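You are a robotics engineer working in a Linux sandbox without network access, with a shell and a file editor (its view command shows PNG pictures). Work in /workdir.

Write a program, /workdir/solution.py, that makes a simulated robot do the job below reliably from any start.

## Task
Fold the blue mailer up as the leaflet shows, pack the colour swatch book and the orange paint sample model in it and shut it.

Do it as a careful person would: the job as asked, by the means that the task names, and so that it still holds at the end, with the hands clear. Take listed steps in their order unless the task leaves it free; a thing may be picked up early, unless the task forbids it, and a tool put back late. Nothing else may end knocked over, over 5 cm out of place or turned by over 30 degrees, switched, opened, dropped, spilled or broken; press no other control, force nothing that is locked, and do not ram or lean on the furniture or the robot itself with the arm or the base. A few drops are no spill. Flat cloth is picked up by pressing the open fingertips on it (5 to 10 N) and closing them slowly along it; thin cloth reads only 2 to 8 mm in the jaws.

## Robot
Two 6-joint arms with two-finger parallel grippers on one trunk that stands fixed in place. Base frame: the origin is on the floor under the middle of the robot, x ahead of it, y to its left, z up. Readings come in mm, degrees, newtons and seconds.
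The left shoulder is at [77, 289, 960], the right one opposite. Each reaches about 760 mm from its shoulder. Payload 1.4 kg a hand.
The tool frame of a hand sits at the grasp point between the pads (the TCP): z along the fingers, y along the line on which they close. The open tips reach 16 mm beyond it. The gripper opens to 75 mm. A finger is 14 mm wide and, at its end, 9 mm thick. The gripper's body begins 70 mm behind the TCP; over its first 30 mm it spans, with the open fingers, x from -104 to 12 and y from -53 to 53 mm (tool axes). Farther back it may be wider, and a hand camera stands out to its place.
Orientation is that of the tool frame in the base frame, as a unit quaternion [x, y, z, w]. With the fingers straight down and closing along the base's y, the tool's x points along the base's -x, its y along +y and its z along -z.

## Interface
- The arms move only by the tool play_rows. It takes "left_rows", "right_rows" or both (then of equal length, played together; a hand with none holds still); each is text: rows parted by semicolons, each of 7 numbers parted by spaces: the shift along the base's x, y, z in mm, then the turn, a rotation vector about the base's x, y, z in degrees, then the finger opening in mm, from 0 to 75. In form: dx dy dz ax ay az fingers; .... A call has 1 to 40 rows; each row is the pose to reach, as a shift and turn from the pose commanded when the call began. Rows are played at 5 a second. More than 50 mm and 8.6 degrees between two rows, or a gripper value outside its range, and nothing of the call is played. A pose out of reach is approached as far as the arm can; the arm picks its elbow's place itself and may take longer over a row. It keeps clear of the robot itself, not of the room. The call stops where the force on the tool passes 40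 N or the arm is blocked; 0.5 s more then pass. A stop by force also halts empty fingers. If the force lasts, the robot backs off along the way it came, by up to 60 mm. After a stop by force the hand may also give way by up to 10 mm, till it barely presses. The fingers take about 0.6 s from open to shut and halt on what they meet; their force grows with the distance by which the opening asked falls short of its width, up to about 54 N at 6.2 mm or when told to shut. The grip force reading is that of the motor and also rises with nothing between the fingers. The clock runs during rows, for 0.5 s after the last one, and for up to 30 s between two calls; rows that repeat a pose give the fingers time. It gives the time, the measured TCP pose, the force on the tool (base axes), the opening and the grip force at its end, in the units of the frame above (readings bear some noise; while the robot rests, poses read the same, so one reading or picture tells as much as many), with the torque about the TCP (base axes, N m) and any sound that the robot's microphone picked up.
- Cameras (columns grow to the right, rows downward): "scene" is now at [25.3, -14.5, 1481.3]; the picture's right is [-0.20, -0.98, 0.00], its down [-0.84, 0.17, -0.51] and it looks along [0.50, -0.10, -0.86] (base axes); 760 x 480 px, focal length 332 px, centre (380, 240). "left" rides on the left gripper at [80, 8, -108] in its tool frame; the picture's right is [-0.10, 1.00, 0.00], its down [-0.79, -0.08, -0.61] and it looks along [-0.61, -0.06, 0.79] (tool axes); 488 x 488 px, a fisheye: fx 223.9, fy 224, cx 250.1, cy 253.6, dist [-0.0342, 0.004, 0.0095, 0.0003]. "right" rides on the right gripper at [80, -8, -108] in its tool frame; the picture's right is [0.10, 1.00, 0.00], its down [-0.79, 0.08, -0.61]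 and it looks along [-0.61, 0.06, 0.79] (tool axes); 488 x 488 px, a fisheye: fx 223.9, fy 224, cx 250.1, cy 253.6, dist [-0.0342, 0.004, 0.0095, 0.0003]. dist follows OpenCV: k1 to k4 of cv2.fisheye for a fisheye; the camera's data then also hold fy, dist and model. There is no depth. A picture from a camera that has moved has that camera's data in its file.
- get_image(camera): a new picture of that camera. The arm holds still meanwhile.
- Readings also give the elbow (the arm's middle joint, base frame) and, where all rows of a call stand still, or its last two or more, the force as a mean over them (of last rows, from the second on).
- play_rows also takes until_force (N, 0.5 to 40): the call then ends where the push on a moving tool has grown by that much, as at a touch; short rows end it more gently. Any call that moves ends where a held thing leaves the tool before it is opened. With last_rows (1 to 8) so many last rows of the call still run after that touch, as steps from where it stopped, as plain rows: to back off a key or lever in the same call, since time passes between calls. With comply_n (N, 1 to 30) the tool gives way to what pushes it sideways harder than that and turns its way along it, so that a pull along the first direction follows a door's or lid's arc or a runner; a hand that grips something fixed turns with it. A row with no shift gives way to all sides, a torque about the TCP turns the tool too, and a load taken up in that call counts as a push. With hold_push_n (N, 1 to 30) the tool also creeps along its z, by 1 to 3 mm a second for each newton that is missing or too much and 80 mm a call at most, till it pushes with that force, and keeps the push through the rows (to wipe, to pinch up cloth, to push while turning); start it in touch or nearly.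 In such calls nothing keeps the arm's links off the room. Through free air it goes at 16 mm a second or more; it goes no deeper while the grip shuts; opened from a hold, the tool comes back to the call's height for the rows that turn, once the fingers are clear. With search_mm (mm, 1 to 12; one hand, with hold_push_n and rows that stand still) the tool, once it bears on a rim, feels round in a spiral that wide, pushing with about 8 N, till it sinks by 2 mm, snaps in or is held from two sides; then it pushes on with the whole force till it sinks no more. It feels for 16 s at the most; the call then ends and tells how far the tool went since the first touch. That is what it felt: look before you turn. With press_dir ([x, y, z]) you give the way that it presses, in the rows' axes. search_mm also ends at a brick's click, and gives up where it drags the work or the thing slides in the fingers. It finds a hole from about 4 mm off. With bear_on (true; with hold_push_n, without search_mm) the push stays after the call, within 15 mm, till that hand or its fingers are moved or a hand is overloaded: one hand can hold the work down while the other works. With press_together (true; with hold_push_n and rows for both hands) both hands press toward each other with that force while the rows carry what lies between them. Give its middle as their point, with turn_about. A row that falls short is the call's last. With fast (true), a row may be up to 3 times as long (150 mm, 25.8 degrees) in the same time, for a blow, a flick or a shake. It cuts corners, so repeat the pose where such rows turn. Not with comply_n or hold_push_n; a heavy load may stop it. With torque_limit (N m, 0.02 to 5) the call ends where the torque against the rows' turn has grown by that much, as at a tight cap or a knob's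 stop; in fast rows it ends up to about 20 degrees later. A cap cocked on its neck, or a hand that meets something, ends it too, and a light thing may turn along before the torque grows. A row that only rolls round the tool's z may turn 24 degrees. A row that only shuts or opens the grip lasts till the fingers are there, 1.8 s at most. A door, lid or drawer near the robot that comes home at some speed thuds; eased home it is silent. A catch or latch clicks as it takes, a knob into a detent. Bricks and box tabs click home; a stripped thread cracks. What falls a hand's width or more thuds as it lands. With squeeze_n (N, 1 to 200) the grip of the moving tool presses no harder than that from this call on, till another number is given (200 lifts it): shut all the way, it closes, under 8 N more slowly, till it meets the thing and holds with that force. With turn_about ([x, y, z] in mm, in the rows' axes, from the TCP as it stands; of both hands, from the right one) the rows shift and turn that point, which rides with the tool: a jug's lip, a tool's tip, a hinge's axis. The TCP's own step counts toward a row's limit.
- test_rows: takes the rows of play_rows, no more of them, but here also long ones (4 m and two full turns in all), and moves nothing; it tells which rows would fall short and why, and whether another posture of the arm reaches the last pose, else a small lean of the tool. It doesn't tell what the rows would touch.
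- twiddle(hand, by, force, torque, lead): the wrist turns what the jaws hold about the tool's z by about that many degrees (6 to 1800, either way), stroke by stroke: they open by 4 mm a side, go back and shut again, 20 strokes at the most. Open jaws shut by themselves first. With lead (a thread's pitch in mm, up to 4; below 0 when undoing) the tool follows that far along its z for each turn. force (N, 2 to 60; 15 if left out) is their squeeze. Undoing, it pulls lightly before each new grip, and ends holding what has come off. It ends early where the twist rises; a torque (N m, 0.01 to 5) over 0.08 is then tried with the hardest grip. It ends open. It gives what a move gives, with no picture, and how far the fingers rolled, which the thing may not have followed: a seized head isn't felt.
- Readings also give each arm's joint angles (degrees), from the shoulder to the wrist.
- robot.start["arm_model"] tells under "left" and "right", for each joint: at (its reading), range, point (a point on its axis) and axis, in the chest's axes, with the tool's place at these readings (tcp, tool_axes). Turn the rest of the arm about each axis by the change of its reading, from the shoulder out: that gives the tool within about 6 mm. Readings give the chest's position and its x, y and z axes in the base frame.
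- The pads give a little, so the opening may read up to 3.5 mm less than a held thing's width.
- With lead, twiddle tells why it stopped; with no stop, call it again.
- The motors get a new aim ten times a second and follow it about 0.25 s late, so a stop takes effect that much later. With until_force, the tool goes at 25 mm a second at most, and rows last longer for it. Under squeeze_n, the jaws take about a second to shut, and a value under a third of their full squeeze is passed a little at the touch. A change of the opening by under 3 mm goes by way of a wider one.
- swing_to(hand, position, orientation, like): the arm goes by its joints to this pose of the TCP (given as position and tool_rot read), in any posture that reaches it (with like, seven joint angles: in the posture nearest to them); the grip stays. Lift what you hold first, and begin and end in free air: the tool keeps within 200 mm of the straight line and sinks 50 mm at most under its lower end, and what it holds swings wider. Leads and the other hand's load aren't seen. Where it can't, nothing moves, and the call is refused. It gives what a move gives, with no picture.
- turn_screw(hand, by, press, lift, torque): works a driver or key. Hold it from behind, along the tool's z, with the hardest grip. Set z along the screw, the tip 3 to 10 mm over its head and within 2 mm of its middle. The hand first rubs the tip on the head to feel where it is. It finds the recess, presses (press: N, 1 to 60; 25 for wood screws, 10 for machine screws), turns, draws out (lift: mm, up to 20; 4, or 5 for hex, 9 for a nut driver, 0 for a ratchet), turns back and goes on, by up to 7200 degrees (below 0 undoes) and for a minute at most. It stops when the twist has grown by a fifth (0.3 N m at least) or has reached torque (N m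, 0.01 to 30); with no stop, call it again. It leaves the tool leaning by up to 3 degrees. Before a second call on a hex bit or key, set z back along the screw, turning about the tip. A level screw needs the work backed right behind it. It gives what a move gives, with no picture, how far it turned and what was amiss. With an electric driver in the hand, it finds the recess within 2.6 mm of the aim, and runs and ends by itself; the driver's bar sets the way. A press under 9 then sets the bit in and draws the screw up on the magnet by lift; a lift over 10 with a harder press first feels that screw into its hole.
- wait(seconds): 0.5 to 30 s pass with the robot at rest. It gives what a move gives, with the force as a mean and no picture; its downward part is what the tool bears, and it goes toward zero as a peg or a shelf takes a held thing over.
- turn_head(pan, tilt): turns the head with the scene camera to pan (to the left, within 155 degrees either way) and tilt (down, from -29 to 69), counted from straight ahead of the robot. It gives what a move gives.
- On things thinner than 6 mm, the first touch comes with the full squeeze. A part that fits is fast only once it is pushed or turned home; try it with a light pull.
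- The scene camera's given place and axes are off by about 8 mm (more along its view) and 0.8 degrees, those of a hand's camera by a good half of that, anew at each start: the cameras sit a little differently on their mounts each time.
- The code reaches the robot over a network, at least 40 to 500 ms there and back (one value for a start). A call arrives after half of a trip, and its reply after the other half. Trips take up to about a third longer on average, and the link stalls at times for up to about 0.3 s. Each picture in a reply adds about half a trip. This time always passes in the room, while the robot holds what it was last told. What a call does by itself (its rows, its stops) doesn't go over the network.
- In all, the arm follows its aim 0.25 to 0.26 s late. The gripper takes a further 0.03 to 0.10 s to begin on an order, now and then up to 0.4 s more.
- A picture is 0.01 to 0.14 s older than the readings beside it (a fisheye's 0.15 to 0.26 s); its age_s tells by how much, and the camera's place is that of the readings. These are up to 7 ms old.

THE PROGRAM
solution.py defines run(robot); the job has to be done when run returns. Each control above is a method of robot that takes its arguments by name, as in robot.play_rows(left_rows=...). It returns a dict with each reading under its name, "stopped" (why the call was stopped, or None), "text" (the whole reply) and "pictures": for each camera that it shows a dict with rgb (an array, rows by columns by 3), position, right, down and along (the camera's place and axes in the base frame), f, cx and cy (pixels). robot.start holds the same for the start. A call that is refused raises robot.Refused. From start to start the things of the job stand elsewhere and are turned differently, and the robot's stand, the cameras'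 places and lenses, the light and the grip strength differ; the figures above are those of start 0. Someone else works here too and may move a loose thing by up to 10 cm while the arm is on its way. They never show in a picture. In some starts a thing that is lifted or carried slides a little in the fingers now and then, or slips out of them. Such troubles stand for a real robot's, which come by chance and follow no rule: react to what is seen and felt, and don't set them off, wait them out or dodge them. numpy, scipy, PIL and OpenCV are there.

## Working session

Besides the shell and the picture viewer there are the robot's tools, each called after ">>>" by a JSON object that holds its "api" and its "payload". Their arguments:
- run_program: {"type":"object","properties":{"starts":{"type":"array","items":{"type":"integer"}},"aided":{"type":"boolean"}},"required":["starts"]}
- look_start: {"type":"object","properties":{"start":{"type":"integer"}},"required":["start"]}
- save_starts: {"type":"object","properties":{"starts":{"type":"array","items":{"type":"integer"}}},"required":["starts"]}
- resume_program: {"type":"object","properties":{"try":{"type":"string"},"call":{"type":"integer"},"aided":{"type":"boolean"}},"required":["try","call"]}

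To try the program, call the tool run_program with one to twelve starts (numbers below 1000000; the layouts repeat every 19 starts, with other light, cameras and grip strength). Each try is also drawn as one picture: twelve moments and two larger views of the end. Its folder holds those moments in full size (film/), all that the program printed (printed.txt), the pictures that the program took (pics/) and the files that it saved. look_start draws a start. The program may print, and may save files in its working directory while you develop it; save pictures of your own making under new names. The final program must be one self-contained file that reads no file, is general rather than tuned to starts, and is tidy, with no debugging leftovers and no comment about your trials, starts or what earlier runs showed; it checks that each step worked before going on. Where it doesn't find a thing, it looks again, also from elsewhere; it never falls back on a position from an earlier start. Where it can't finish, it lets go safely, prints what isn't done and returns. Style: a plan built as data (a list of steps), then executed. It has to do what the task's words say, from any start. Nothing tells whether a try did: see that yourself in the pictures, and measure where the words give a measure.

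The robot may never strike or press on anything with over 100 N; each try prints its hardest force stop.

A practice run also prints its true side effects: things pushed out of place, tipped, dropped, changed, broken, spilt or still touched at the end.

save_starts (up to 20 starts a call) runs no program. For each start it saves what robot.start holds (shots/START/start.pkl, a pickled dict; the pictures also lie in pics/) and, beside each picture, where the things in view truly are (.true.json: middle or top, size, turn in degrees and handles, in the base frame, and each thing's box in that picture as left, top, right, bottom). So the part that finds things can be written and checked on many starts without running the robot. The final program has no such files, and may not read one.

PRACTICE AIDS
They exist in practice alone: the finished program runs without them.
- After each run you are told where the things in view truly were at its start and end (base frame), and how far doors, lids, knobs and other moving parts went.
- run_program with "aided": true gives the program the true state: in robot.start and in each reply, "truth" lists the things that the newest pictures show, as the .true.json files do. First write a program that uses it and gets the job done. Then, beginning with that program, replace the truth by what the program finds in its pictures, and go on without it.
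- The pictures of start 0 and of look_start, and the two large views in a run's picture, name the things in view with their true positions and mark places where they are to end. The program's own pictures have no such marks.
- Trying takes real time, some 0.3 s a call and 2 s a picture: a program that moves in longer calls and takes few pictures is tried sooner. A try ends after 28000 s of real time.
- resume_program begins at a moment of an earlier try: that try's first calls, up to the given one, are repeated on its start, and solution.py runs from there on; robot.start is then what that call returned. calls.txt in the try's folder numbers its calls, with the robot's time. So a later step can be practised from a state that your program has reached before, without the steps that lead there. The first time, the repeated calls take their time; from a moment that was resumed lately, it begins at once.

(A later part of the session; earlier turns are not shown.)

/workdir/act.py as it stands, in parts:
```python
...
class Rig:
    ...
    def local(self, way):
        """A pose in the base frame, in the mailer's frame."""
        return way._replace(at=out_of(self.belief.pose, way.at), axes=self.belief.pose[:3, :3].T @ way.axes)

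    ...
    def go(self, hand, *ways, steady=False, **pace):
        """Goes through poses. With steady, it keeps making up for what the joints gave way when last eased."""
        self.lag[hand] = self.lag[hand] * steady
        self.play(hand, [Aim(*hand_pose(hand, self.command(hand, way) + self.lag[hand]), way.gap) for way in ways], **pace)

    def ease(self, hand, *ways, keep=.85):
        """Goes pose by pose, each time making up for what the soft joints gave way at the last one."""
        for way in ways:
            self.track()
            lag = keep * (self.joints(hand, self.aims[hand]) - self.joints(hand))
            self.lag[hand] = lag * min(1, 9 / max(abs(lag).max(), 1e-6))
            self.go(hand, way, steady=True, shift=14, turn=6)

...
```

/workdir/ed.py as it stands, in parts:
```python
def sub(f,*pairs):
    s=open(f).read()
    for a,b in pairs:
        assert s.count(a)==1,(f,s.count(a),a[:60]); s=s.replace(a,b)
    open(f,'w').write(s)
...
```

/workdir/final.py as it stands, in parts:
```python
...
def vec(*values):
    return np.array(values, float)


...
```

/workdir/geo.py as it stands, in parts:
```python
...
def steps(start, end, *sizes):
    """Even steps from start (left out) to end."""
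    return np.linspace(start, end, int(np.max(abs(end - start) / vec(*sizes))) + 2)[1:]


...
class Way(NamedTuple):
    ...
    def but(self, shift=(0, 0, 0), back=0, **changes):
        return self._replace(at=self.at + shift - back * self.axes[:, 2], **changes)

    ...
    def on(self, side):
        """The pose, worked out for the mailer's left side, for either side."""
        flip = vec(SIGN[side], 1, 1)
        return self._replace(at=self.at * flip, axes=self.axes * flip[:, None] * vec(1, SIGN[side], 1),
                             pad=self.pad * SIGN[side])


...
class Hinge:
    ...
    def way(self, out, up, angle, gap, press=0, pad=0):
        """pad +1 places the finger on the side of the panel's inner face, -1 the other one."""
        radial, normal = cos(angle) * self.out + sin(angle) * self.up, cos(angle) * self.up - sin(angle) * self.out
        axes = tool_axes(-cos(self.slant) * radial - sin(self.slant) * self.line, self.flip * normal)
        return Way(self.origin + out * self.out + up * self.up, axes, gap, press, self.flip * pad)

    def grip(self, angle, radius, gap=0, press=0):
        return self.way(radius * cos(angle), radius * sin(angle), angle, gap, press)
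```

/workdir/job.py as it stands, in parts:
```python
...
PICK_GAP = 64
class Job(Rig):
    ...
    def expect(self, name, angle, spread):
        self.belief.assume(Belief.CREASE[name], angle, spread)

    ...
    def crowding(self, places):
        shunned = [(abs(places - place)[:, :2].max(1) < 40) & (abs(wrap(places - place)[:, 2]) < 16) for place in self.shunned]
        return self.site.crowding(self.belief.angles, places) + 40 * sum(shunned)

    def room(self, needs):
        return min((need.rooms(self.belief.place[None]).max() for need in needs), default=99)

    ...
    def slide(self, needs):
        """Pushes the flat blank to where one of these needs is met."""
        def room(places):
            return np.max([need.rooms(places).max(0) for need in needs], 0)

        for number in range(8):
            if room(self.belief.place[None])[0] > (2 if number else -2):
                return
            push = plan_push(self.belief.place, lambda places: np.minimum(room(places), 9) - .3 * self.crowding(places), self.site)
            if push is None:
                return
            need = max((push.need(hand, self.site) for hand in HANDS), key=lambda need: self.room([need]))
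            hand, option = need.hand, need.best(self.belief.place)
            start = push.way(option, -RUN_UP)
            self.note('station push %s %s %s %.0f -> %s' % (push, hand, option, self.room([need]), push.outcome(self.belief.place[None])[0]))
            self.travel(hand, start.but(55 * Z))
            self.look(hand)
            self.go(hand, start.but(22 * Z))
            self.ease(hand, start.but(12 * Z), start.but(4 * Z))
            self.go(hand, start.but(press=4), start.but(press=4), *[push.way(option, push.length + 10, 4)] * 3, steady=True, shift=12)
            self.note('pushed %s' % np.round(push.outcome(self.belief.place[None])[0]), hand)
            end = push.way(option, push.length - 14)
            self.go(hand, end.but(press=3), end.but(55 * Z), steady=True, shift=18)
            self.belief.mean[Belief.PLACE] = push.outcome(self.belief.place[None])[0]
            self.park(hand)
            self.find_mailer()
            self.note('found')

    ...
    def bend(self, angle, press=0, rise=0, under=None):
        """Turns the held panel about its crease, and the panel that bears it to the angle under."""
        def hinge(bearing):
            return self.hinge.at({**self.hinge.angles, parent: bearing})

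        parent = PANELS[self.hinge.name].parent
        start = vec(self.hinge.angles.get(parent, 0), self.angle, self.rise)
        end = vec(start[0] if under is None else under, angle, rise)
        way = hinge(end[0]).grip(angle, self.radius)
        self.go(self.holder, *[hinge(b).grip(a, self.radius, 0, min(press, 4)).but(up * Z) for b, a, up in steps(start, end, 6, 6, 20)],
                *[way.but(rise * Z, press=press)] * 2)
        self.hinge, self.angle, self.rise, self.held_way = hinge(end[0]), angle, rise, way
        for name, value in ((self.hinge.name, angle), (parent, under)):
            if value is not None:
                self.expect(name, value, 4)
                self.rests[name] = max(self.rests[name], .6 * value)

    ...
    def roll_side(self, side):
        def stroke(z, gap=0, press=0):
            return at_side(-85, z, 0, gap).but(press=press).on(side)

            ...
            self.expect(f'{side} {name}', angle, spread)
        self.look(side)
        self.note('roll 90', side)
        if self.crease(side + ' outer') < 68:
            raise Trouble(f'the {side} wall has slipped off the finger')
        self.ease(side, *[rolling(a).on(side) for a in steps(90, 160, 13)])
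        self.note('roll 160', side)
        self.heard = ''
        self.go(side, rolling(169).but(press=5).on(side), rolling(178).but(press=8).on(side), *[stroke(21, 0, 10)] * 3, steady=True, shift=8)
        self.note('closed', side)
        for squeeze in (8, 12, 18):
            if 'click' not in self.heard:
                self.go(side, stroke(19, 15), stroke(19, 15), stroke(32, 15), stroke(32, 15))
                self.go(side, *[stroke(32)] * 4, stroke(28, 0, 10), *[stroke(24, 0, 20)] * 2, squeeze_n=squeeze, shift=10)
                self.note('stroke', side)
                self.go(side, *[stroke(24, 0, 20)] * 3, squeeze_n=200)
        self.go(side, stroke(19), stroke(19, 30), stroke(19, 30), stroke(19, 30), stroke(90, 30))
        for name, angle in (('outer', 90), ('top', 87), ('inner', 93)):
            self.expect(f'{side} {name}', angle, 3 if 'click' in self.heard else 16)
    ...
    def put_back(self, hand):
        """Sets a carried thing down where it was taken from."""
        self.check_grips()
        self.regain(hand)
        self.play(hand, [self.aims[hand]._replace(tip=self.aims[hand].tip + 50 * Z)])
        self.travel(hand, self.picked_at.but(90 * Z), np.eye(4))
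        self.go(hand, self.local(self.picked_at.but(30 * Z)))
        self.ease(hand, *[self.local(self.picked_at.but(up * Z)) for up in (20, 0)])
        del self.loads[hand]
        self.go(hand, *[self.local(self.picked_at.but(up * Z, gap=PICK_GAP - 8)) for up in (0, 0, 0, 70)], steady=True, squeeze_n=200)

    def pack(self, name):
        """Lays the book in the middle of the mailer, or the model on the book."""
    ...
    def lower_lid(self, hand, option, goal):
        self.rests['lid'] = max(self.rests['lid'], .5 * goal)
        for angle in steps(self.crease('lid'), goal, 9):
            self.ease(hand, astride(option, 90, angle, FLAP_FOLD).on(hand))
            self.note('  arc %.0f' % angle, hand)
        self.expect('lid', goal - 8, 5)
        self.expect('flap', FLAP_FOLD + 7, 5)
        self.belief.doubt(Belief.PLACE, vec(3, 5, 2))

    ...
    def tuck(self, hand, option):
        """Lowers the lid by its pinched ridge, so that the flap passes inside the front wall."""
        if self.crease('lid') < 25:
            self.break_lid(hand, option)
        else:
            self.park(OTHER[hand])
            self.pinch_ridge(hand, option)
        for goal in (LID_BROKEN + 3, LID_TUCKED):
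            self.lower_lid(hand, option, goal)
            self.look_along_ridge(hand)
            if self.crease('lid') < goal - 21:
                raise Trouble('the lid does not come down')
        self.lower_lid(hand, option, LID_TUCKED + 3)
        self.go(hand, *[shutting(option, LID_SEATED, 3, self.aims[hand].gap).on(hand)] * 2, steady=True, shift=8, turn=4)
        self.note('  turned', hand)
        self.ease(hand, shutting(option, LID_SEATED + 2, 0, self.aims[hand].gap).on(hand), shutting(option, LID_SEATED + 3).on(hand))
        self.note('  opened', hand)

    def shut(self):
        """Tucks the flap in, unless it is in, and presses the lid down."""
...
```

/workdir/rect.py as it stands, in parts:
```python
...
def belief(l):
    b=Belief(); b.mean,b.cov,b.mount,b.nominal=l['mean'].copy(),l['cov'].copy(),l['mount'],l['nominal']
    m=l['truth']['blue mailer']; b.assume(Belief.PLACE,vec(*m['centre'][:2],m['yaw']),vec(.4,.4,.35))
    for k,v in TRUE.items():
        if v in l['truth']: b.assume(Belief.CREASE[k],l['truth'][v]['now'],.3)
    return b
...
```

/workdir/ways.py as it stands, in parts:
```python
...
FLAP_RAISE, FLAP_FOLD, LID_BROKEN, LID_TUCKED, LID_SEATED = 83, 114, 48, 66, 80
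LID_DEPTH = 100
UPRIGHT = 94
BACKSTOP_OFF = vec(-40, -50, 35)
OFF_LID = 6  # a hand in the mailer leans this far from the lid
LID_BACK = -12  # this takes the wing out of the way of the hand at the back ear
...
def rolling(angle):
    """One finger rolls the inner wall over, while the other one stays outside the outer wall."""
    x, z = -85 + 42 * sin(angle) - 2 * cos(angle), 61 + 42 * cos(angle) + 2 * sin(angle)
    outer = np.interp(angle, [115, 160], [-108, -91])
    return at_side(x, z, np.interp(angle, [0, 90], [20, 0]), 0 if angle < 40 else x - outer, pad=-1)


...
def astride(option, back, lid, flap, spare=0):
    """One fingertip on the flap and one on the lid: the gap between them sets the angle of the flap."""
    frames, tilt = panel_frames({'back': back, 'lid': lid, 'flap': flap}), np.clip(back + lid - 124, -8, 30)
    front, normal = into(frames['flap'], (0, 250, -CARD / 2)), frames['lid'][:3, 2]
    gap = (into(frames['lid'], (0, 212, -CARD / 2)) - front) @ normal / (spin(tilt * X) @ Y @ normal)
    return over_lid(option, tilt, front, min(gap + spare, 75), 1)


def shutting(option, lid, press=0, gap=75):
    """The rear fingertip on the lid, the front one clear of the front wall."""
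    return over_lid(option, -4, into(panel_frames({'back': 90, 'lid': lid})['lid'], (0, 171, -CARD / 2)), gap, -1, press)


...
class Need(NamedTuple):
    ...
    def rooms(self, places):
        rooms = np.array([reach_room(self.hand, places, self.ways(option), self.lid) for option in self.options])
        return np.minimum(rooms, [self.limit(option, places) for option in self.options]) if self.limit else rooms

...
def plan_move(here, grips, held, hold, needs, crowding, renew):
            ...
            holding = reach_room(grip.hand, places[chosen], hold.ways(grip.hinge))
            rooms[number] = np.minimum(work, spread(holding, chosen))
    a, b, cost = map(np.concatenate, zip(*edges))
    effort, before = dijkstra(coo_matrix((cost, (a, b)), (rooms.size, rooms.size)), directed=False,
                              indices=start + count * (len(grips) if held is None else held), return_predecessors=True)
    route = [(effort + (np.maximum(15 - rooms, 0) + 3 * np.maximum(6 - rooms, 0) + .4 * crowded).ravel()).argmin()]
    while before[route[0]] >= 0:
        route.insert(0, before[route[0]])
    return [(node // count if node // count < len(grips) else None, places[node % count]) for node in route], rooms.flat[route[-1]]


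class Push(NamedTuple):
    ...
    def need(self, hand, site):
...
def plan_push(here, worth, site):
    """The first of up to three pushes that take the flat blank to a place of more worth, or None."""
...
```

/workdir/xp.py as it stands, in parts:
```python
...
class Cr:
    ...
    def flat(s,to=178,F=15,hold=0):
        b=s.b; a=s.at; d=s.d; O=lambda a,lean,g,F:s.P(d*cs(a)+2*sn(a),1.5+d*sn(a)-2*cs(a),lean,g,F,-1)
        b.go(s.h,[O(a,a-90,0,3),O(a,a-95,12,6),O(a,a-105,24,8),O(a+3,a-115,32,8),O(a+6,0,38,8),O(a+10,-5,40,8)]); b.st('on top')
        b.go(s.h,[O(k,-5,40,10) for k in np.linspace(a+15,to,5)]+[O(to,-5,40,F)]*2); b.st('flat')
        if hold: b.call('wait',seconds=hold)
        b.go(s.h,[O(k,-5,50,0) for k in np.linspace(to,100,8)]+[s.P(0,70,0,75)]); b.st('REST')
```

View /workdir/v/m.png

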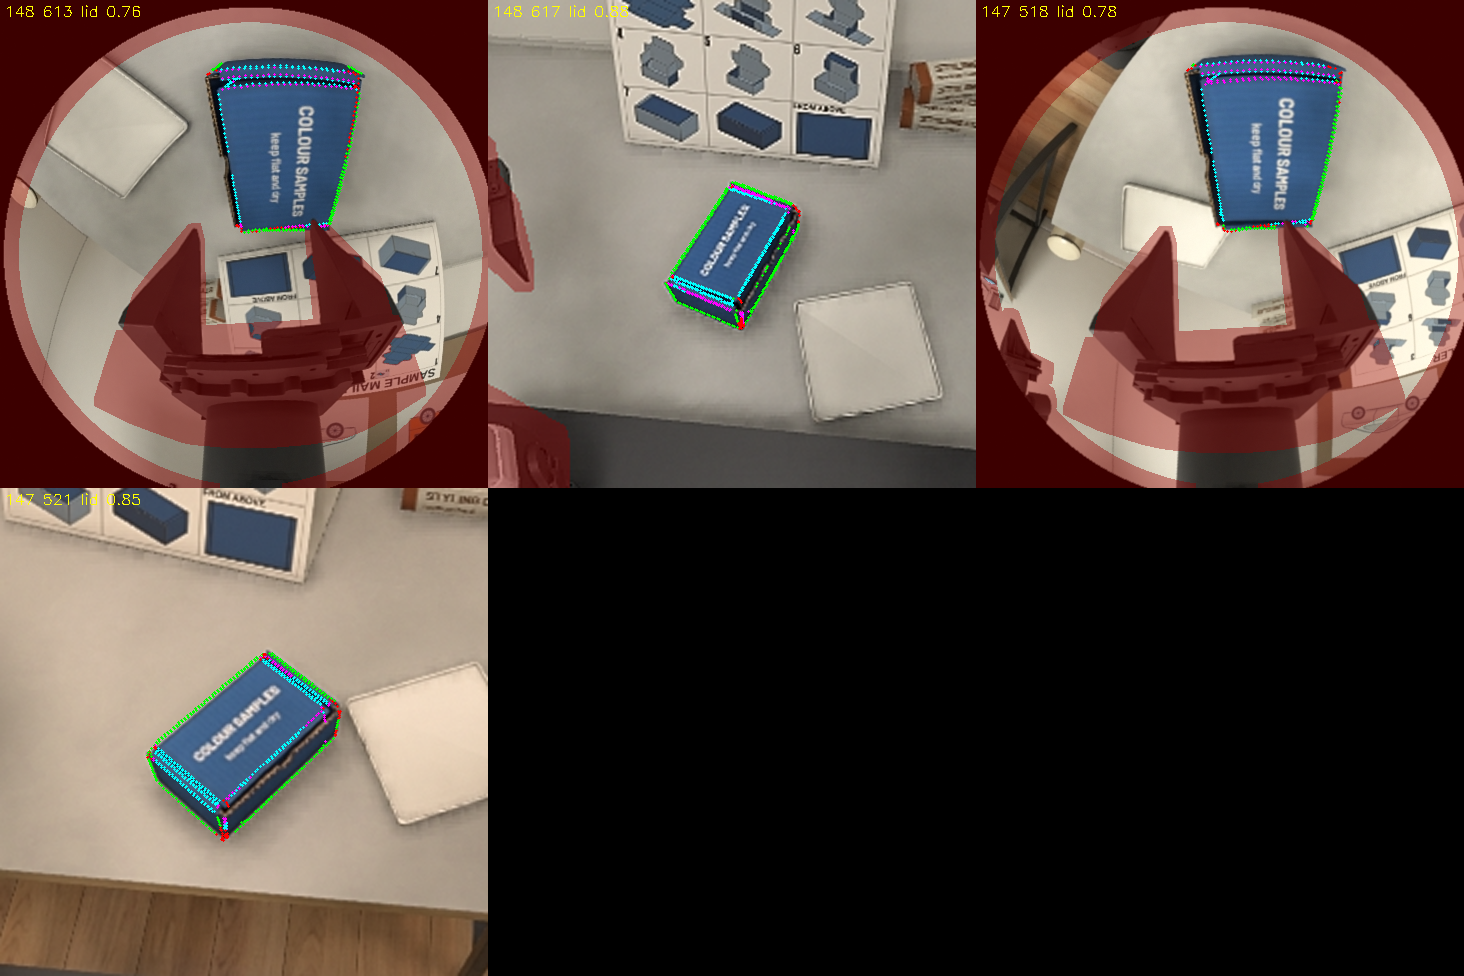

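```bash
cd /workdir; sed -n 300,372p eye.py; cat ev.py | head -60
```

```text
        """The visible edges, how they shift in the picture with each belief, and what the picture shows of them."""
        (camera, motion), frames = self.camera(view), self.frames()
        edges = visible_edges(camera, np.array(list(frames.values())))
        normal, miss, found, in_view = trace_edges(view, camera, edges, reach)
        pixels = view.project(camera, edges.point)
        slope = np.stack([((view.project(camera, edges.point + .1 * v) - pixels) * normal).sum(1) * 10
                          for v in np.eye(3)], 1)
        rows = -np.c_[slope, np.cross(edges.point - camera[:3, 3], slope) * RAD] @ motion
        rows[:, :3], rows[:, 3] = slope, np.cross(edges.point - self.mean[:3], slope)[:, 2] * RAD
        for k, name in enumerate(CREASES):
            axis = frames[name][:3, :3] @ np.cross(PANELS[name].outward, Z)
            lever = edges.point - into(frames[name], PANELS[name].crease)
            rows[:, 4 + k] = np.cross(lever, slope) @ axis * RAD * MOVES_WITH[edges.panel, k]
        return edges, rows, miss, found, in_view

    def fitted(self, view, guess, free=(), reaches=(24, 16, 10, 6, 4, 3, 2.5)):
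        """The belief that a picture leads to from a first guess, which for the free entries replaces the old belief.

        Its share tells how many of the plain edges in view lie where they should, its merit how likely it is.
        """
        trial, information, near = copy.copy(self), np.linalg.inv(self.cov), view.name in HANDS
        trial.mean, prior = guess, self.guess(list(free), guess[list(free)])
        for reach in reaches:
            edges, rows, miss, found, in_view = trial.measure(view, reach if near else .6 * reach + .5)
            change = np.zeros(len(guess))
            for scale in reach / vec(1, 2, 3, 4, 4):
                weight = found * np.where(edges.plain, 1, .4) / (1 + ((miss - rows @ change) / scale) ** 2)
                weight /= max(1.5, reach / 2) ** 2
                total = information + rows.T * weight @ rows
                change = np.linalg.solve(total, rows.T * weight @ miss + information @ (prior - trial.mean))
            trial.mean = trial.mean + change
        hit, telling = found & (abs(miss) < 1.5), in_view & edges.plain
        trial.cov, trial.share = np.linalg.inv(total), ((hit & telling).sum() + 12) / (telling.sum() + 12)
        camera, cover, change = trial.camera(view)[0], np.zeros_like(view.hidden), trial.mean - self.mean
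        for index, matrix in enumerate(trial.frames().values()):
            rim = into(matrix, RIM[RIM[:, 0] == index, 1:4] * (1, 1, 0))
            cv2.fillPoly(cover, [np.int32(view.project(camera, rim) + .5)], 1)
        trial.merit = np.where(edges.plain, 2 * hit - 1, hit - .3)[in_view].sum() + \
            (cover * view.mailer).sum() / (30 if near else 8) - 3 * np.sqrt(change @ information @ change)
        return trial

    def guess(self, index, value):
        mean = self.mean.copy()
        mean[index] = value
        return mean

    def seen(self, view, first=None):
        """The belief after a picture; creases that are in doubt are tried at all their angles."""
        doubtful = [name for name in CREASES if self.spread(name) > 6]
        free, best = [self.CREASE[name] for name in doubtful], self.fitted(view, self.mean if first is None else first)
        for name in doubtful * min(len(doubtful), 2):
            angles = [angle for angle in range(0, 136 if name == 'flap' else 91, 15)
                      if abs(angle - best.angles[name]) > 8 and abs(angle - self.angles[name]) < 5 * self.spread(name) + 8]
            trials = [self.fitted(view, best.guess(self.CREASE[name], angle), free, (12, 7, 4, 2.5)) for angle in angles]
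            best = max([best] + trials, key=lambda trial: trial.merit)
        return best

    def sought(self, view, reach, turn):
        """The belief after a picture in which the mailer may have shifted and turned this far."""
        camera, place = self.camera(view)[0], self.place
        solids = [into(matrix, PANELS[name].corners) + self.mean[self.HEIGHT] * Z
                  for name, matrix in panel_frames(self.angles).items()]
        for reach, turns in ((reach, np.arange(-turn, turn + 1, 6)), (24, np.arange(-6, 7, 2))):
            place = view.match(camera, 'mailer', solids, place, reach, turns, 4)[0]
        return self.seen(view, self.guess(self.PLACE, place))


# ---------------------------------------------------------------- the other things on the table

ITEMS = {'book': vec(115, 36, 16), 'model': vec(100, 42, 19)}
TRAY_FLOOR, TRAY_HALF = TABLE + 4, 112


"""ev.py RUN... : tracking from the saved priors, without the truth"""
import sys,time
from pk import *
def prior(l):
    b=Belief(); b.mean,b.cov,b.mount,b.nominal=l['mean'].copy(),l['cov'].copy(),l['mount'],l['nominal']
    b.locked=l.get('locked',{})
    if l['cam'] in HANDS: b.assume(b.POSTURE[l['cam']],0,b.POSTURE_SPREAD)
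    return b
def mkview(l,b):
    v=View(l['cam'],l['pic']); parts=[]
    for h in HANDS:
        r=l['reading']; ax=Rotation.from_quat(r[h+'_tool_rot']).as_matrix(); q=solve_joints(h,r[h+'_position']+TIP*ax[:,2],ax)[0]+b.offsets(h)
        parts+=arm_parts(h,q,max(r[h+'_opening'],0))[:3 if h==l['cam'] else None]
    v.hide(b.camera(v)[0],parts); return v
def truth(l):
    m=l['truth']['blue mailer']; return vec(*m['centre'][:2],m['yaw']),{k:l['truth'][v]['now'] for k,v in TRUE.items() if v in l['truth']},m['tilt']
def errs(b,l):
    p,a,t=truth(l); d=b.pose[:2,:2].T@(p[:2]-b.place[:2]); return vec(*d,wrap(p[2]-b.place[2])),{k:a[k]-b.angles[k] for k in a}
def draw(l,b,v,zoom=None):
    im=l['pic']['rgb'].copy(); im[v.hidden>0]=im[v.hidden>0]*.6+(60,0,0); cam=b.camera(v)[0]; k=1; o=vec(0,0)
    if l['cam']=='scene':
        o=np.clip(v.project(cam,b.mean[:3]+50*Z)-122,0,(760-244,480-244)).astype(int); k=2; im=cv2.resize(im[o[1]:o[1]+244,o[0]:o[0]+244],None,fx=2,fy=2,interpolation=cv2.INTER_CUBIC)
    ed,rows,miss,found,inv=b.measure(v,2.5)
    for p,pl,f,m,i in zip((v.project(cam,ed.point)-o+.5)*k-.5,ed.plain,found,miss,inv):
        if i: cv2.circle(im,tuple(int(x) for x in p),1,((0,255,0) if pl else (0,255,255)) if f and abs(m)<1.5 else ((255,0,0) if pl else (255,0,255)),-1)
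    return im
if __name__=='__main__':
  for run in sys.argv[1:]:
    print('#',run); t=time.time()
    for l in load(run):
        b=prior(l); b.doubt(b.PLACE,vec(2,2,1)); b.doubt(np.arange(4,21),np.where(abs(b.mean[4:21])>10,3,1))
        e0,a0=errs(b,l); v=mkview(l,b); b=b.seen(v); e,a=errs(b,l); step=step_of(run,l['n'])
        if b.share<.7 or abs(e).max()>5 or max(abs(x) for k,x in a.items() if 'ear' not in k or 'ear' in step)>6 or os.environ.get('A'):
            print(l['n'],step,l['cam'],'%.2f'%b.share,'t%d'%truth(l)[2],f'[{ints(e0)}]->[{ints(e)}]',' '.join(f'{SHORT[k]}:{a0[k]:.0f}>{a[k]:.0f}' for k in a if abs(a[k])>5 or abs(a0[k])>12),flush=True)
    print('t',round(time.time()-t))
```

```bash
cd /workdir; export OMP_NUM_THREADS=1 OPENBLAS_NUM_THREADS=1; sed -n 154p geo.py; cat > e4.py <<'E'
from ed import *
sub('ways.py',("LID_DEPTH = 100\n","""LID_DEPTH = 100
# The flap's angle by the lid's. It has to clear the front wall, but folded too hard it no longer holds the lid shut.
FLAP_BY_LID = (0, 15, LID_BROKEN, 58), (FLAP_FOLD, 108, 108, 113)
"""),
("""    return [(node // count if node // count < len(grips) else None, places[node % count]) for node in route], rooms.flat[route[-1]]
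""","""    stops = [(node // count if node // count < len(grips) else None, places[node % count]) for node in route]
    return stops, rooms.flat[route[-1]]
"""))
sub('job.py',("""            self.ease(hand, astride(option, 90, angle, FLAP_FOLD).on(hand))""","""            self.ease(hand, astride(option, 90, angle, np.interp(angle, *FLAP_BY_LID)).on(hand))"""),
("self.expect('flap', FLAP_FOLD + 7, 5)","self.expect('flap', np.interp(goal, *FLAP_BY_LID) + 7, 5)"),
("""            push = plan_push(self.belief.place, lambda places: np.minimum(room(places), 9) - .3 * self.crowding(places), self.site)
""","""            push = plan_push(self.belief.place, worth, self.site)
"""),
("""            return np.max([need.rooms(places).max(0) for need in needs], 0)

""","""            return np.max([need.rooms(places).max(0) for need in needs], 0)

        def worth(places):
            return np.minimum(room(places), 9) - .3 * self.crowding(places)

"""),
("""            self.go(hand, start.but(press=4), start.but(press=4), *[push.way(option, push.length + 10, 4)] * 3, steady=True, shift=12)""",
"""            self.go(hand, *[start.but(press=4)] * 2, *[push.way(option, push.length + 10, 4)] * 3, steady=True, shift=12)"""),
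("""        self.go(self.holder, *[hinge(b).grip(a, self.radius, 0, min(press, 4)).but(up * Z) for b, a, up in steps(start, end, 6, 6, 20)],
                *[way.but(rise * Z, press=press)] * 2)
""","""        arc = [hinge(b).grip(a, self.radius, 0, min(press, 4)).but(up * Z) for b, a, up in steps(start, end, 6, 6, 20)]
        self.go(self.holder, *arc, *[way.but(rise * Z, press=press)] * 2)
"""),
("""        self.go(side, rolling(169).but(press=5).on(side), rolling(178).but(press=8).on(side), *[stroke(21, 0, 10)] * 3, steady=True, shift=8)
""","""        self.go(side, rolling(169).but(press=5).on(side), rolling(178).but(press=8).on(side), *[stroke(21, 0, 10)] * 3,
                steady=True, shift=8)
"""),
("""        self.go(hand, *[self.local(self.picked_at.but(up * Z, gap=PICK_GAP - 8)) for up in (0, 0, 0, 70)], steady=True, squeeze_n=200)
""","""        self.go(hand, *[self.local(self.picked_at.but(up * Z, gap=PICK_GAP - 8)) for up in (0, 0, 0, 70)],
                steady=True, squeeze_n=200)
"""),
("""        self.go(hand, *[shutting(option, LID_SEATED, 3, self.aims[hand].gap).on(hand)] * 2, steady=True, shift=8, turn=4)
""","""        gap = self.aims[hand].gap
        self.go(hand, *[shutting(option, LID_SEATED, 3, gap).on(hand)] * 2, steady=True, shift=8, turn=4)
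"""),
("shutting(option, LID_SEATED + 2, 0, self.aims[hand].gap)","shutting(option, LID_SEATED + 2, 0, gap)"))
E
python3 e4.py; awk 'length>130 {print FILENAME":"FNR": "length}' geo.py eye.py act.py ways.py job.py plan.py; cat geo.py
```

```text
    for point, radius in ((wrist, 58), (links[2], 58), (camera, 40), (tip + axes @ vec(-90, 0, -101), 55), (tip - 75 * axes[..., 2], 55)):
geo.py:154: 138
job.py:187: 242
job.py:222: 141
import copy
import itertools
from contextlib import suppress
from typing import NamedTuple

import cv2
import numpy as np
from scipy import ndimage
from scipy.optimize import least_squares
from scipy.sparse import coo_matrix
from scipy.sparse.csgraph import dijkstra
from scipy.spatial.transform import Rotation

# ---------------------------------------------------------------- geometry (mm, degrees, newtons)

X, Y, Z = np.eye(3)
RAD = np.pi / 180


def vec(*values):
    return np.array(values, float)


def cos(degrees):
    return np.cos(degrees * RAD)


def sin(degrees):
    return np.sin(degrees * RAD)


def unit(v):
    return v / (np.linalg.norm(v, axis=-1, keepdims=True) + 1e-12)


def wrap(degrees):
    return (degrees + 180) % 360 - 180


def spin(rotation_vector):
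    """The matrix of a rotation vector given in degrees."""
    return Rotation.from_rotvec(np.asarray(rotation_vector) * RAD).as_matrix()


def rotvec(matrix):
    return Rotation.from_matrix(matrix).as_rotvec() / RAD


def frame(axes, origin):
    matrix = np.eye(4)
    matrix[:3, :3], matrix[:3, 3] = axes, origin
    return matrix


def into(matrix, points):
    """Points of a frame, in the coordinates of its parent."""
    return np.asarray(points, float) @ matrix[:3, :3].T + matrix[:3, 3]


def out_of(matrix, points):
    return (points - matrix[:3, 3]) @ matrix[:3, :3]


def steps(start, end, *sizes):
    """Even steps from start (left out) to end."""
    return np.linspace(start, end, int(np.max(abs(end - start) / vec(*sizes))) + 2)[1:]


def inside(points, polygon):
    a, b = polygon, np.roll(polygon, -1, 0)
    x, y = points[:, :1], points[:, 1:2]
    cut = a[:, 0] + (y - a[:, 1]) * (b[:, 0] - a[:, 0]) / (b[:, 1] - a[:, 1] + 1e-12)
    return (((a[:, 1] > y) != (b[:, 1] > y)) & (x < cut)).sum(1) % 2 == 1


def polygon_distance(points, polygon):
    """Distance of points in space from a polygon that lies in the plane z = 0."""
    edge, offset = np.roll(polygon, -1, 0) - polygon, points[:, None, :2] - polygon
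    share = np.clip((offset * edge).sum(-1) / (edge * edge).sum(-1), 0, 1)
    beside = np.linalg.norm(offset - share[..., None] * edge, axis=-1).min(1)
    return np.hypot(np.where(inside(points, polygon), 0, beside), points[:, 2])


# ---------------------------------------------------------------- the arms
# A hand's pose is the point between its fingertips and its tool axes.

LEFT, RIGHT = HANDS = 'left', 'right'
SIGN = {LEFT: 1, RIGHT: -1}
OTHER = {LEFT: RIGHT, RIGHT: LEFT}
TIP = 16
DOWN = np.diag([-1., 1, -1])
WRIST = vec(-44, 0, -182.3)
UPPER_ARM, FOREARM, WRIST_LINK, ELBOW_BEND, MOTOR_RADIUS = 264, 252.24, 74, 13.77, 38
JOINT_RANGE = vec([-148, 173], [-88, 118], [2, 175], [-88, 88], [2, 178], [-118, 118])
JOINT_STIFFNESS = vec(80, 80, 80, 10, 10, 10) * 1000 * RAD ** 2  # N mm per square degree
STAND_FRONT, STAND_TOP, CHEST = 155, 880, vec(0, 0, 960)


def arm_root(hand):
    return vec(60, 300 * SIGN[hand], 960)


def arm_links(hand, q):
    """Shoulder, elbow, forearm's end and wrist of an arm with the joint angles q."""
    heading = -SIGN[hand] * q[..., 0]
    out = np.stack([cos(heading), sin(heading), 0 * heading], -1)
    points = [arm_root(hand) + 20 * out]
    for length, pitch in ((UPPER_ARM, q[..., 1]), (FOREARM, q[..., 1] + q[..., 2] - ELBOW_BEND),
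                          (WRIST_LINK, q[..., 1:4].sum(-1))):
        points.append(points[-1] + length * (sin(pitch)[..., None] * out + cos(pitch)[..., None] * Z))
    return points


def wrist_motor(hand, q):
    """The middles of two balls that hold the motor which stands out from the wrist."""
    heading, pitch = -SIGN[hand] * q[..., 0], q[..., 1:4].sum(-1) - 90
    ahead = np.stack([cos(heading) * sin(pitch), sin(heading) * sin(pitch), cos(pitch)], -1)
    return arm_links(hand, q)[-1][..., None, :] + vec(35, 70)[:, None] * ahead[..., None, :]


def hand_pose(hand, q):
    s = SIGN[hand]
    axes = Rotation.from_euler('ZYX', [-s * q[0], q[1:4].sum() - 180, s * (q[4] - 90)], degrees=True).as_matrix()
    axes = axes @ spin(Z * s * q[5]) @ DOWN
    return arm_links(hand, q)[-1] - axes @ WRIST, axes


def solve_joints(hand, tip, axes):
    """Joint angles for poses, and the room (about in degrees) that they leave to the arm's limits."""
    s, wrist = SIGN[hand], tip + axes @ WRIST
    reach = wrist - arm_root(hand)
    heading = np.arctan2(reach[..., 1], reach[..., 0])
    c, n, m = np.cos(heading)[..., None], np.sin(heading)[..., None], axes @ DOWN
    ahead, across = c * m[..., 0, :] + n * m[..., 1, :], c * m[..., 1, :] - n * m[..., 0, :]
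    pitch = np.arctan2(ahead[..., 2], m[..., 2, 2]) + np.pi
    r = np.hypot(reach[..., 0], reach[..., 1]) - 20 - WRIST_LINK * np.sin(pitch)
    z = reach[..., 2] - WRIST_LINK * np.cos(pitch)
    stretch = (r * r + z * z - UPPER_ARM ** 2 - FOREARM ** 2) / (2 * UPPER_ARM * FOREARM)
    bend = np.arccos(np.clip(stretch, -1, 1))
    shoulder = np.arctan2(r, z) - np.arctan2(FOREARM * np.sin(bend), UPPER_ARM + FOREARM * np.cos(bend))
    elbow = bend + ELBOW_BEND * RAD
    q = np.stack([-s * heading, shoulder, elbow, pitch - shoulder - elbow,
                  np.pi / 2 - s * np.arcsin(np.clip(across[..., 2], -1, 1)),
                  s * np.arctan2(across[..., 0], across[..., 1])], -1) / RAD
    room = np.minimum(q - JOINT_RANGE[:, 0], JOINT_RANGE[:, 1] - q).min(-1)
    room = np.minimum(room, .7 * (q[..., 2] - 32) - 200 * np.maximum(stretch - 1, 0))
    links, camera = arm_links(hand, q), tip + axes @ vec(80, 0, -136)
    upper, offset = unit(links[1] - links[0]), camera - links[0]
    offset = offset - upper * np.maximum((offset * upper).sum(-1, keepdims=True), 0)
    room = np.minimum(room, (np.linalg.norm(offset, axis=-1) - 74) / 2.5)
    room = np.minimum(room, (np.linalg.norm(tip + axes @ vec(-46, 0, -101) - arm_root(hand), axis=-1) - 150) / 2.5)
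    for point, radius in ((links[1], 145), (wrist, 192)):
        room = np.minimum(room, (np.linalg.norm(point - CHEST, axis=-1) - radius) / 2.5)
    for point, radius in ((wrist, 58), (links[2], 58), (camera, 40), (tip + axes @ vec(-90, 0, -101), 55), (tip - 75 * axes[..., 2], 55)):
        gap = np.hypot(np.maximum(point[..., 0] - STAND_FRONT, 0), np.maximum(point[..., 2] - STAND_TOP, 0))
        room = np.minimum(room, (gap - radius) / 2.5)
    return q, room


def jacobian(hand, q, offset):
    """Shift of a point of the tool, and its turn, for a degree of each joint."""
    tip, axes = hand_pose(hand, q)
    moved = [hand_pose(hand, q + step) for step in .01 * np.eye(6)]
    return 100 * np.array([np.r_[t + a @ offset - tip - axes @ offset, rotvec(a @ axes.T)] for t, a in moved]).T


def lattice(spans, pitch):
    return vec(*itertools.product(*[np.linspace(a, b, int(np.ceil(abs(b - a) / pitch)) + 1) for a, b in spans]))


def finger_points(gap, pitch=4):
    """Points of both fingers, in the tool's axes from between the tips."""
    slices = []
    for side, back in itertools.product((1, -1), np.arange(0, 86, pitch)):
        thickness = np.interp(back, [0, 27, 58, 86], [2.5, 7.3, 20, 16])
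        width = np.interp(back, [0, 56, 86], [6.6, 45, 60])
        slices.append(lattice([(-width, 6.9), (side * gap / 2, side * (gap / 2 + thickness)), (-back, -back)], pitch))
    return np.concatenate(slices)


HAND_PARTS = [lattice(part, 28) for part in (  # the gripper's body, the wrist and the camera
    [(-104, 12), (-53, 53), (-86, -116)], [(-80, -8), (-36, 36), (-116, -220)], [(12, 104), (-22, 22), (-110, -150)])]
HAND_BODY = np.concatenate(HAND_PARTS)


def arm_parts(hand, q, gap):
    """The parts of an arm from the fingers up, each as points whose hull holds it."""
    (tip, axes), links, ball = hand_pose(hand, q), arm_links(hand, q), 60 * unit(lattice([(-1, 1)] * 3, 1))
    fingers = finger_points(gap, 12)
    parts = [fingers[side * fingers[:, 1] >= 0] for side in (1, -1)] + HAND_PARTS
    motor = np.concatenate([middle + ball * MOTOR_RADIUS / 60 for middle in wrist_motor(hand, q)])
    return [part @ axes.T + tip for part in parts] + [np.r_[a + ball, b + ball] for a, b in zip(links, links[1:])] + [motor]


def tool_axes(along, closing):
    along = unit(along)
    closing = unit(closing - along * (along @ closing))
    return np.c_[np.cross(closing, along), closing, along]


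def leaning(toward, tilt, closing=None):
    """Fingers down, the hand leaning toward an azimuth; closing is the azimuth of its y axis when upright."""
    closing = toward if closing is None else closing
    return spin(tilt * vec(-sin(toward), cos(toward), 0)) @ spin(Z * (closing - 90)) @ DOWN


class Way(NamedTuple):
    """A pose of a hand, as a rule in the mailer's frame."""
    at: np.ndarray
    axes: np.ndarray
    gap: float = 0    # the opening of the fingers
    press: float = 0  # the force with which it bears down
    pad: int = 0      # 0: `at` lies between the fingertips; +1 or -1: at the tip on that side of the tool's y

    def but(self, shift=(0, 0, 0), back=0, **changes):
        return self._replace(at=self.at + shift - back * self.axes[:, 2], **changes)

    @property
    def tip(self):
        return self.at - self.axes[:, 1] * self.pad * self.gap / 2

    def on(self, side):
        """The pose, worked out for the mailer's left side, for either side."""
        flip = vec(SIGN[side], 1, 1)
        return self._replace(at=self.at * flip, axes=self.axes * flip[:, None] * vec(1, SIGN[side], 1),
                             pad=self.pad * SIGN[side])


# ---------------------------------------------------------------- the mailer
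# Its frame lies in the middle of the base: x to the right, y toward the lid, z up from the card's middle plane.

TABLE, CARD = 740, 2.5


def place_frame(place, height=TABLE + CARD / 2):
    """The frame of a thing on the table; a place is its x, y and yaw."""
    return frame(spin(Z * place[2]), vec(*place[:2], height))


def at_places(places, points):
    """For each place of the mailer, these points of its frame in the base frame."""
    turns = Rotation.from_euler('z', places[:, 2:], degrees=True).as_matrix()
    return points @ turns.transpose(0, 2, 1) + np.c_[places[:, :2], np.full(len(places), TABLE)][:, None]


class Panel(NamedTuple):
    parent: str
    crease: np.ndarray   # a point of the crease, in the flat blank
    outward: np.ndarray  # the direction from the crease into the panel
    outline: np.ndarray

    @property
    def corners(self):
        return np.pad(self.outline, ((0, 0), (0, 1)))


def mailer_panels():
    def both(*half):
        return np.r_[vec(*half), vec(*half)[::-1] * (-1, 1)]

    panels = {
        'base': Panel('', 0 * X, 0 * X, both((88.3, -51.5), (88.3, 51.5))),
        'front': Panel('base', -51.5 * Y, -Y, both((.1, -102), (7, -105), (10, -112.3), (85, -112.3), (85, -51.5))),
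        'back': Panel('base', 51.5 * Y, Y, both((85, 51.5), (85, 112.4))),
        'lid': Panel('back', 112.4 * Y, Y, both((77, 112.4), (77, 212))),
        'flap': Panel('lid', 212 * Y, Y, both((72, 212), (72, 252), (67, 264), (55, 269)))}
    ear = vec((85, 54), (127, 54), (131, 58), (131, 96), (105, 109), (85, 112))
    for side in HANDS:
        for name, parent, crease, outline in (
                ('front ear', 'front', 85, ear * (1, -1)),
                ('back ear', 'back', 85, ear),
                ('outer', 'base', 88.3, vec((88.3, -52), (149.4, -52), (149.4, 52), (88.3, 52))),
                ('top', side + ' outer', 149.4, vec((149.4, -49), (156.3, -48.5), (156.3, 48.5), (149.4, 49))),
                ('inner', side + ' top', 156.3, vec((156.3, -48.5), (213.5, -45.5), (213.5, -11), (216.5, -9),
                                                    (216.5, 9), (213.5, 11), (213.5, 45.5), (156.3, 48.5))),
                ('wing', 'lid', 77, vec((77, 113.5), (85, 114.5), (97, 120), (113, 135), (128, 160), (128, 189),
                                        (77, 208)))):
            s = -SIGN[side]
            panels[f'{side} {name}'] = Panel(parent, s * crease * X, s * X, outline * (s, 1))
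    return panels


PANELS = mailer_panels()
CREASES = list(PANELS)[1:]


def panel_frames(angles):
    """For each panel, the frame that takes the flat blank to where that panel stands."""
    frames = {'base': np.eye(4)}
    for name in CREASES:
        panel = PANELS[name]
        axes = spin(np.cross(panel.outward, Z) * angles.get(name, 0))
        frames[name] = frames[panel.parent] @ frame(axes, panel.crease - axes @ panel.crease)
    return frames


def card_distance(points, frames):
    return np.min([polygon_distance(out_of(matrix, points), PANELS[name].outline) for name, matrix in frames.items()], 0)


def touching(frames, name, point, axes):
    """The pose in which shut fingers just touch the outer face of a panel, their tip at a point of the blank."""
    matrix = frames[name]
    tip = into(matrix, vec(*point, 0))
    fingers = out_of(matrix, SHUT_FINGERS @ axes.T + tip)
    depth = fingers[inside(fingers, PANELS[name].outline), 2].max(initial=2)
    return Way(tip - matrix[:3, 2] * (depth + CARD / 2), axes)


SHUT_FINGERS = finger_points(0)


class Hinge:
    """Poses of a hand that points at a crease, with its fingers closing across the card."""

    def __init__(self, name, along, slant=0, flip=1, angles=None):
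        panel = PANELS[name]
        parent = panel_frames(angles or {})[panel.parent] if panel.parent != 'base' else np.eye(4)
        line = np.abs(np.cross(panel.outward, Z))
        self.name, self.along, self.slant, self.flip, self.angles = name, along, slant, flip, angles or {}
        self.origin = into(parent, panel.crease + along * line)
        self.out, self.up, self.line = (parent[:3, :3] @ v for v in (panel.outward, Z, line))
        self.width = np.sort((panel.outline - panel.crease[:2]) @ panel.outward[:2])[-4 if 'inner' in name else -1]
        self.corner = 6.7 * abs(sin(slant))  # how far the corner of a slanted fingertip leads its middle

    def __eq__(self, other):
        return all(getattr(self, key) == getattr(other, key) for key in ('name', 'along', 'slant', 'flip'))

    def at(self, angles):
        """The same hold, with the creases at other angles."""
        return Hinge(self.name, self.along, self.slant, self.flip, angles)

    def depth(self, radius):
        """How far fingers that pinch at this radius have to draw back to be free of the panel."""
        if self.name == 'lid':  # the fingers come in over the flap's corner or over a wing
            return ((72 if abs(self.slant) < 50 else 120) + 10 - abs(self.along)) / sin(abs(self.slant))
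        return (self.width - radius) / cos(self.slant)

    def way(self, out, up, angle, gap, press=0, pad=0):
        """pad +1 places the finger on the side of the panel's inner face, -1 the other one."""
        radial, normal = cos(angle) * self.out + sin(angle) * self.up, cos(angle) * self.up - sin(angle) * self.out
        axes = tool_axes(-cos(self.slant) * radial - sin(self.slant) * self.line, self.flip * normal)
        return Way(self.origin + out * self.out + up * self.up, axes, gap, press, self.flip * pad)

    def grip(self, angle, radius, gap=0, press=0):
        return self.way(radius * cos(angle), radius * sin(angle), angle, gap, press)
```

```bash
cd /workdir; export OMP_NUM_THREADS=1 OPENBLAS_NUM_THREADS=1; cat > e5.py <<'E'
from ed import *
sub('geo.py',("""    for point, radius in ((wrist, 58), (links[2], 58), (camera, 40), (tip + axes @ vec(-90, 0, -101), 55), (tip - 75 * axes[..., 2], 55)):
""","""    for point, radius in ((wrist, 58), (links[2], 58), (camera, 40), (tip + axes @ vec(-90, 0, -101), 55),
                          (tip - 75 * axes[..., 2], 55)):
"""))
E
python3 e5.py; python3 build.py; timeout 500 python3 dry.py 2 11 2>&1 | tail -8; cp final.py solution.py; mkdir -p old/047; cp geo.py eye.py act.py ways.py job.py plan.py final.py old/047/; python3 -c "
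import importlib.util as u
s=u.spec_from_file_location('s','solution.py'); m=u.module_from_spec(s); s.loader.exec_module(m); print(len(m.PLAN))"
```

```text
2207 lines; longest 129 >130: 0
once: ['__eq__']
2 dry 412 calls 1017 s
11 dry 414 calls 1049 s
18
```

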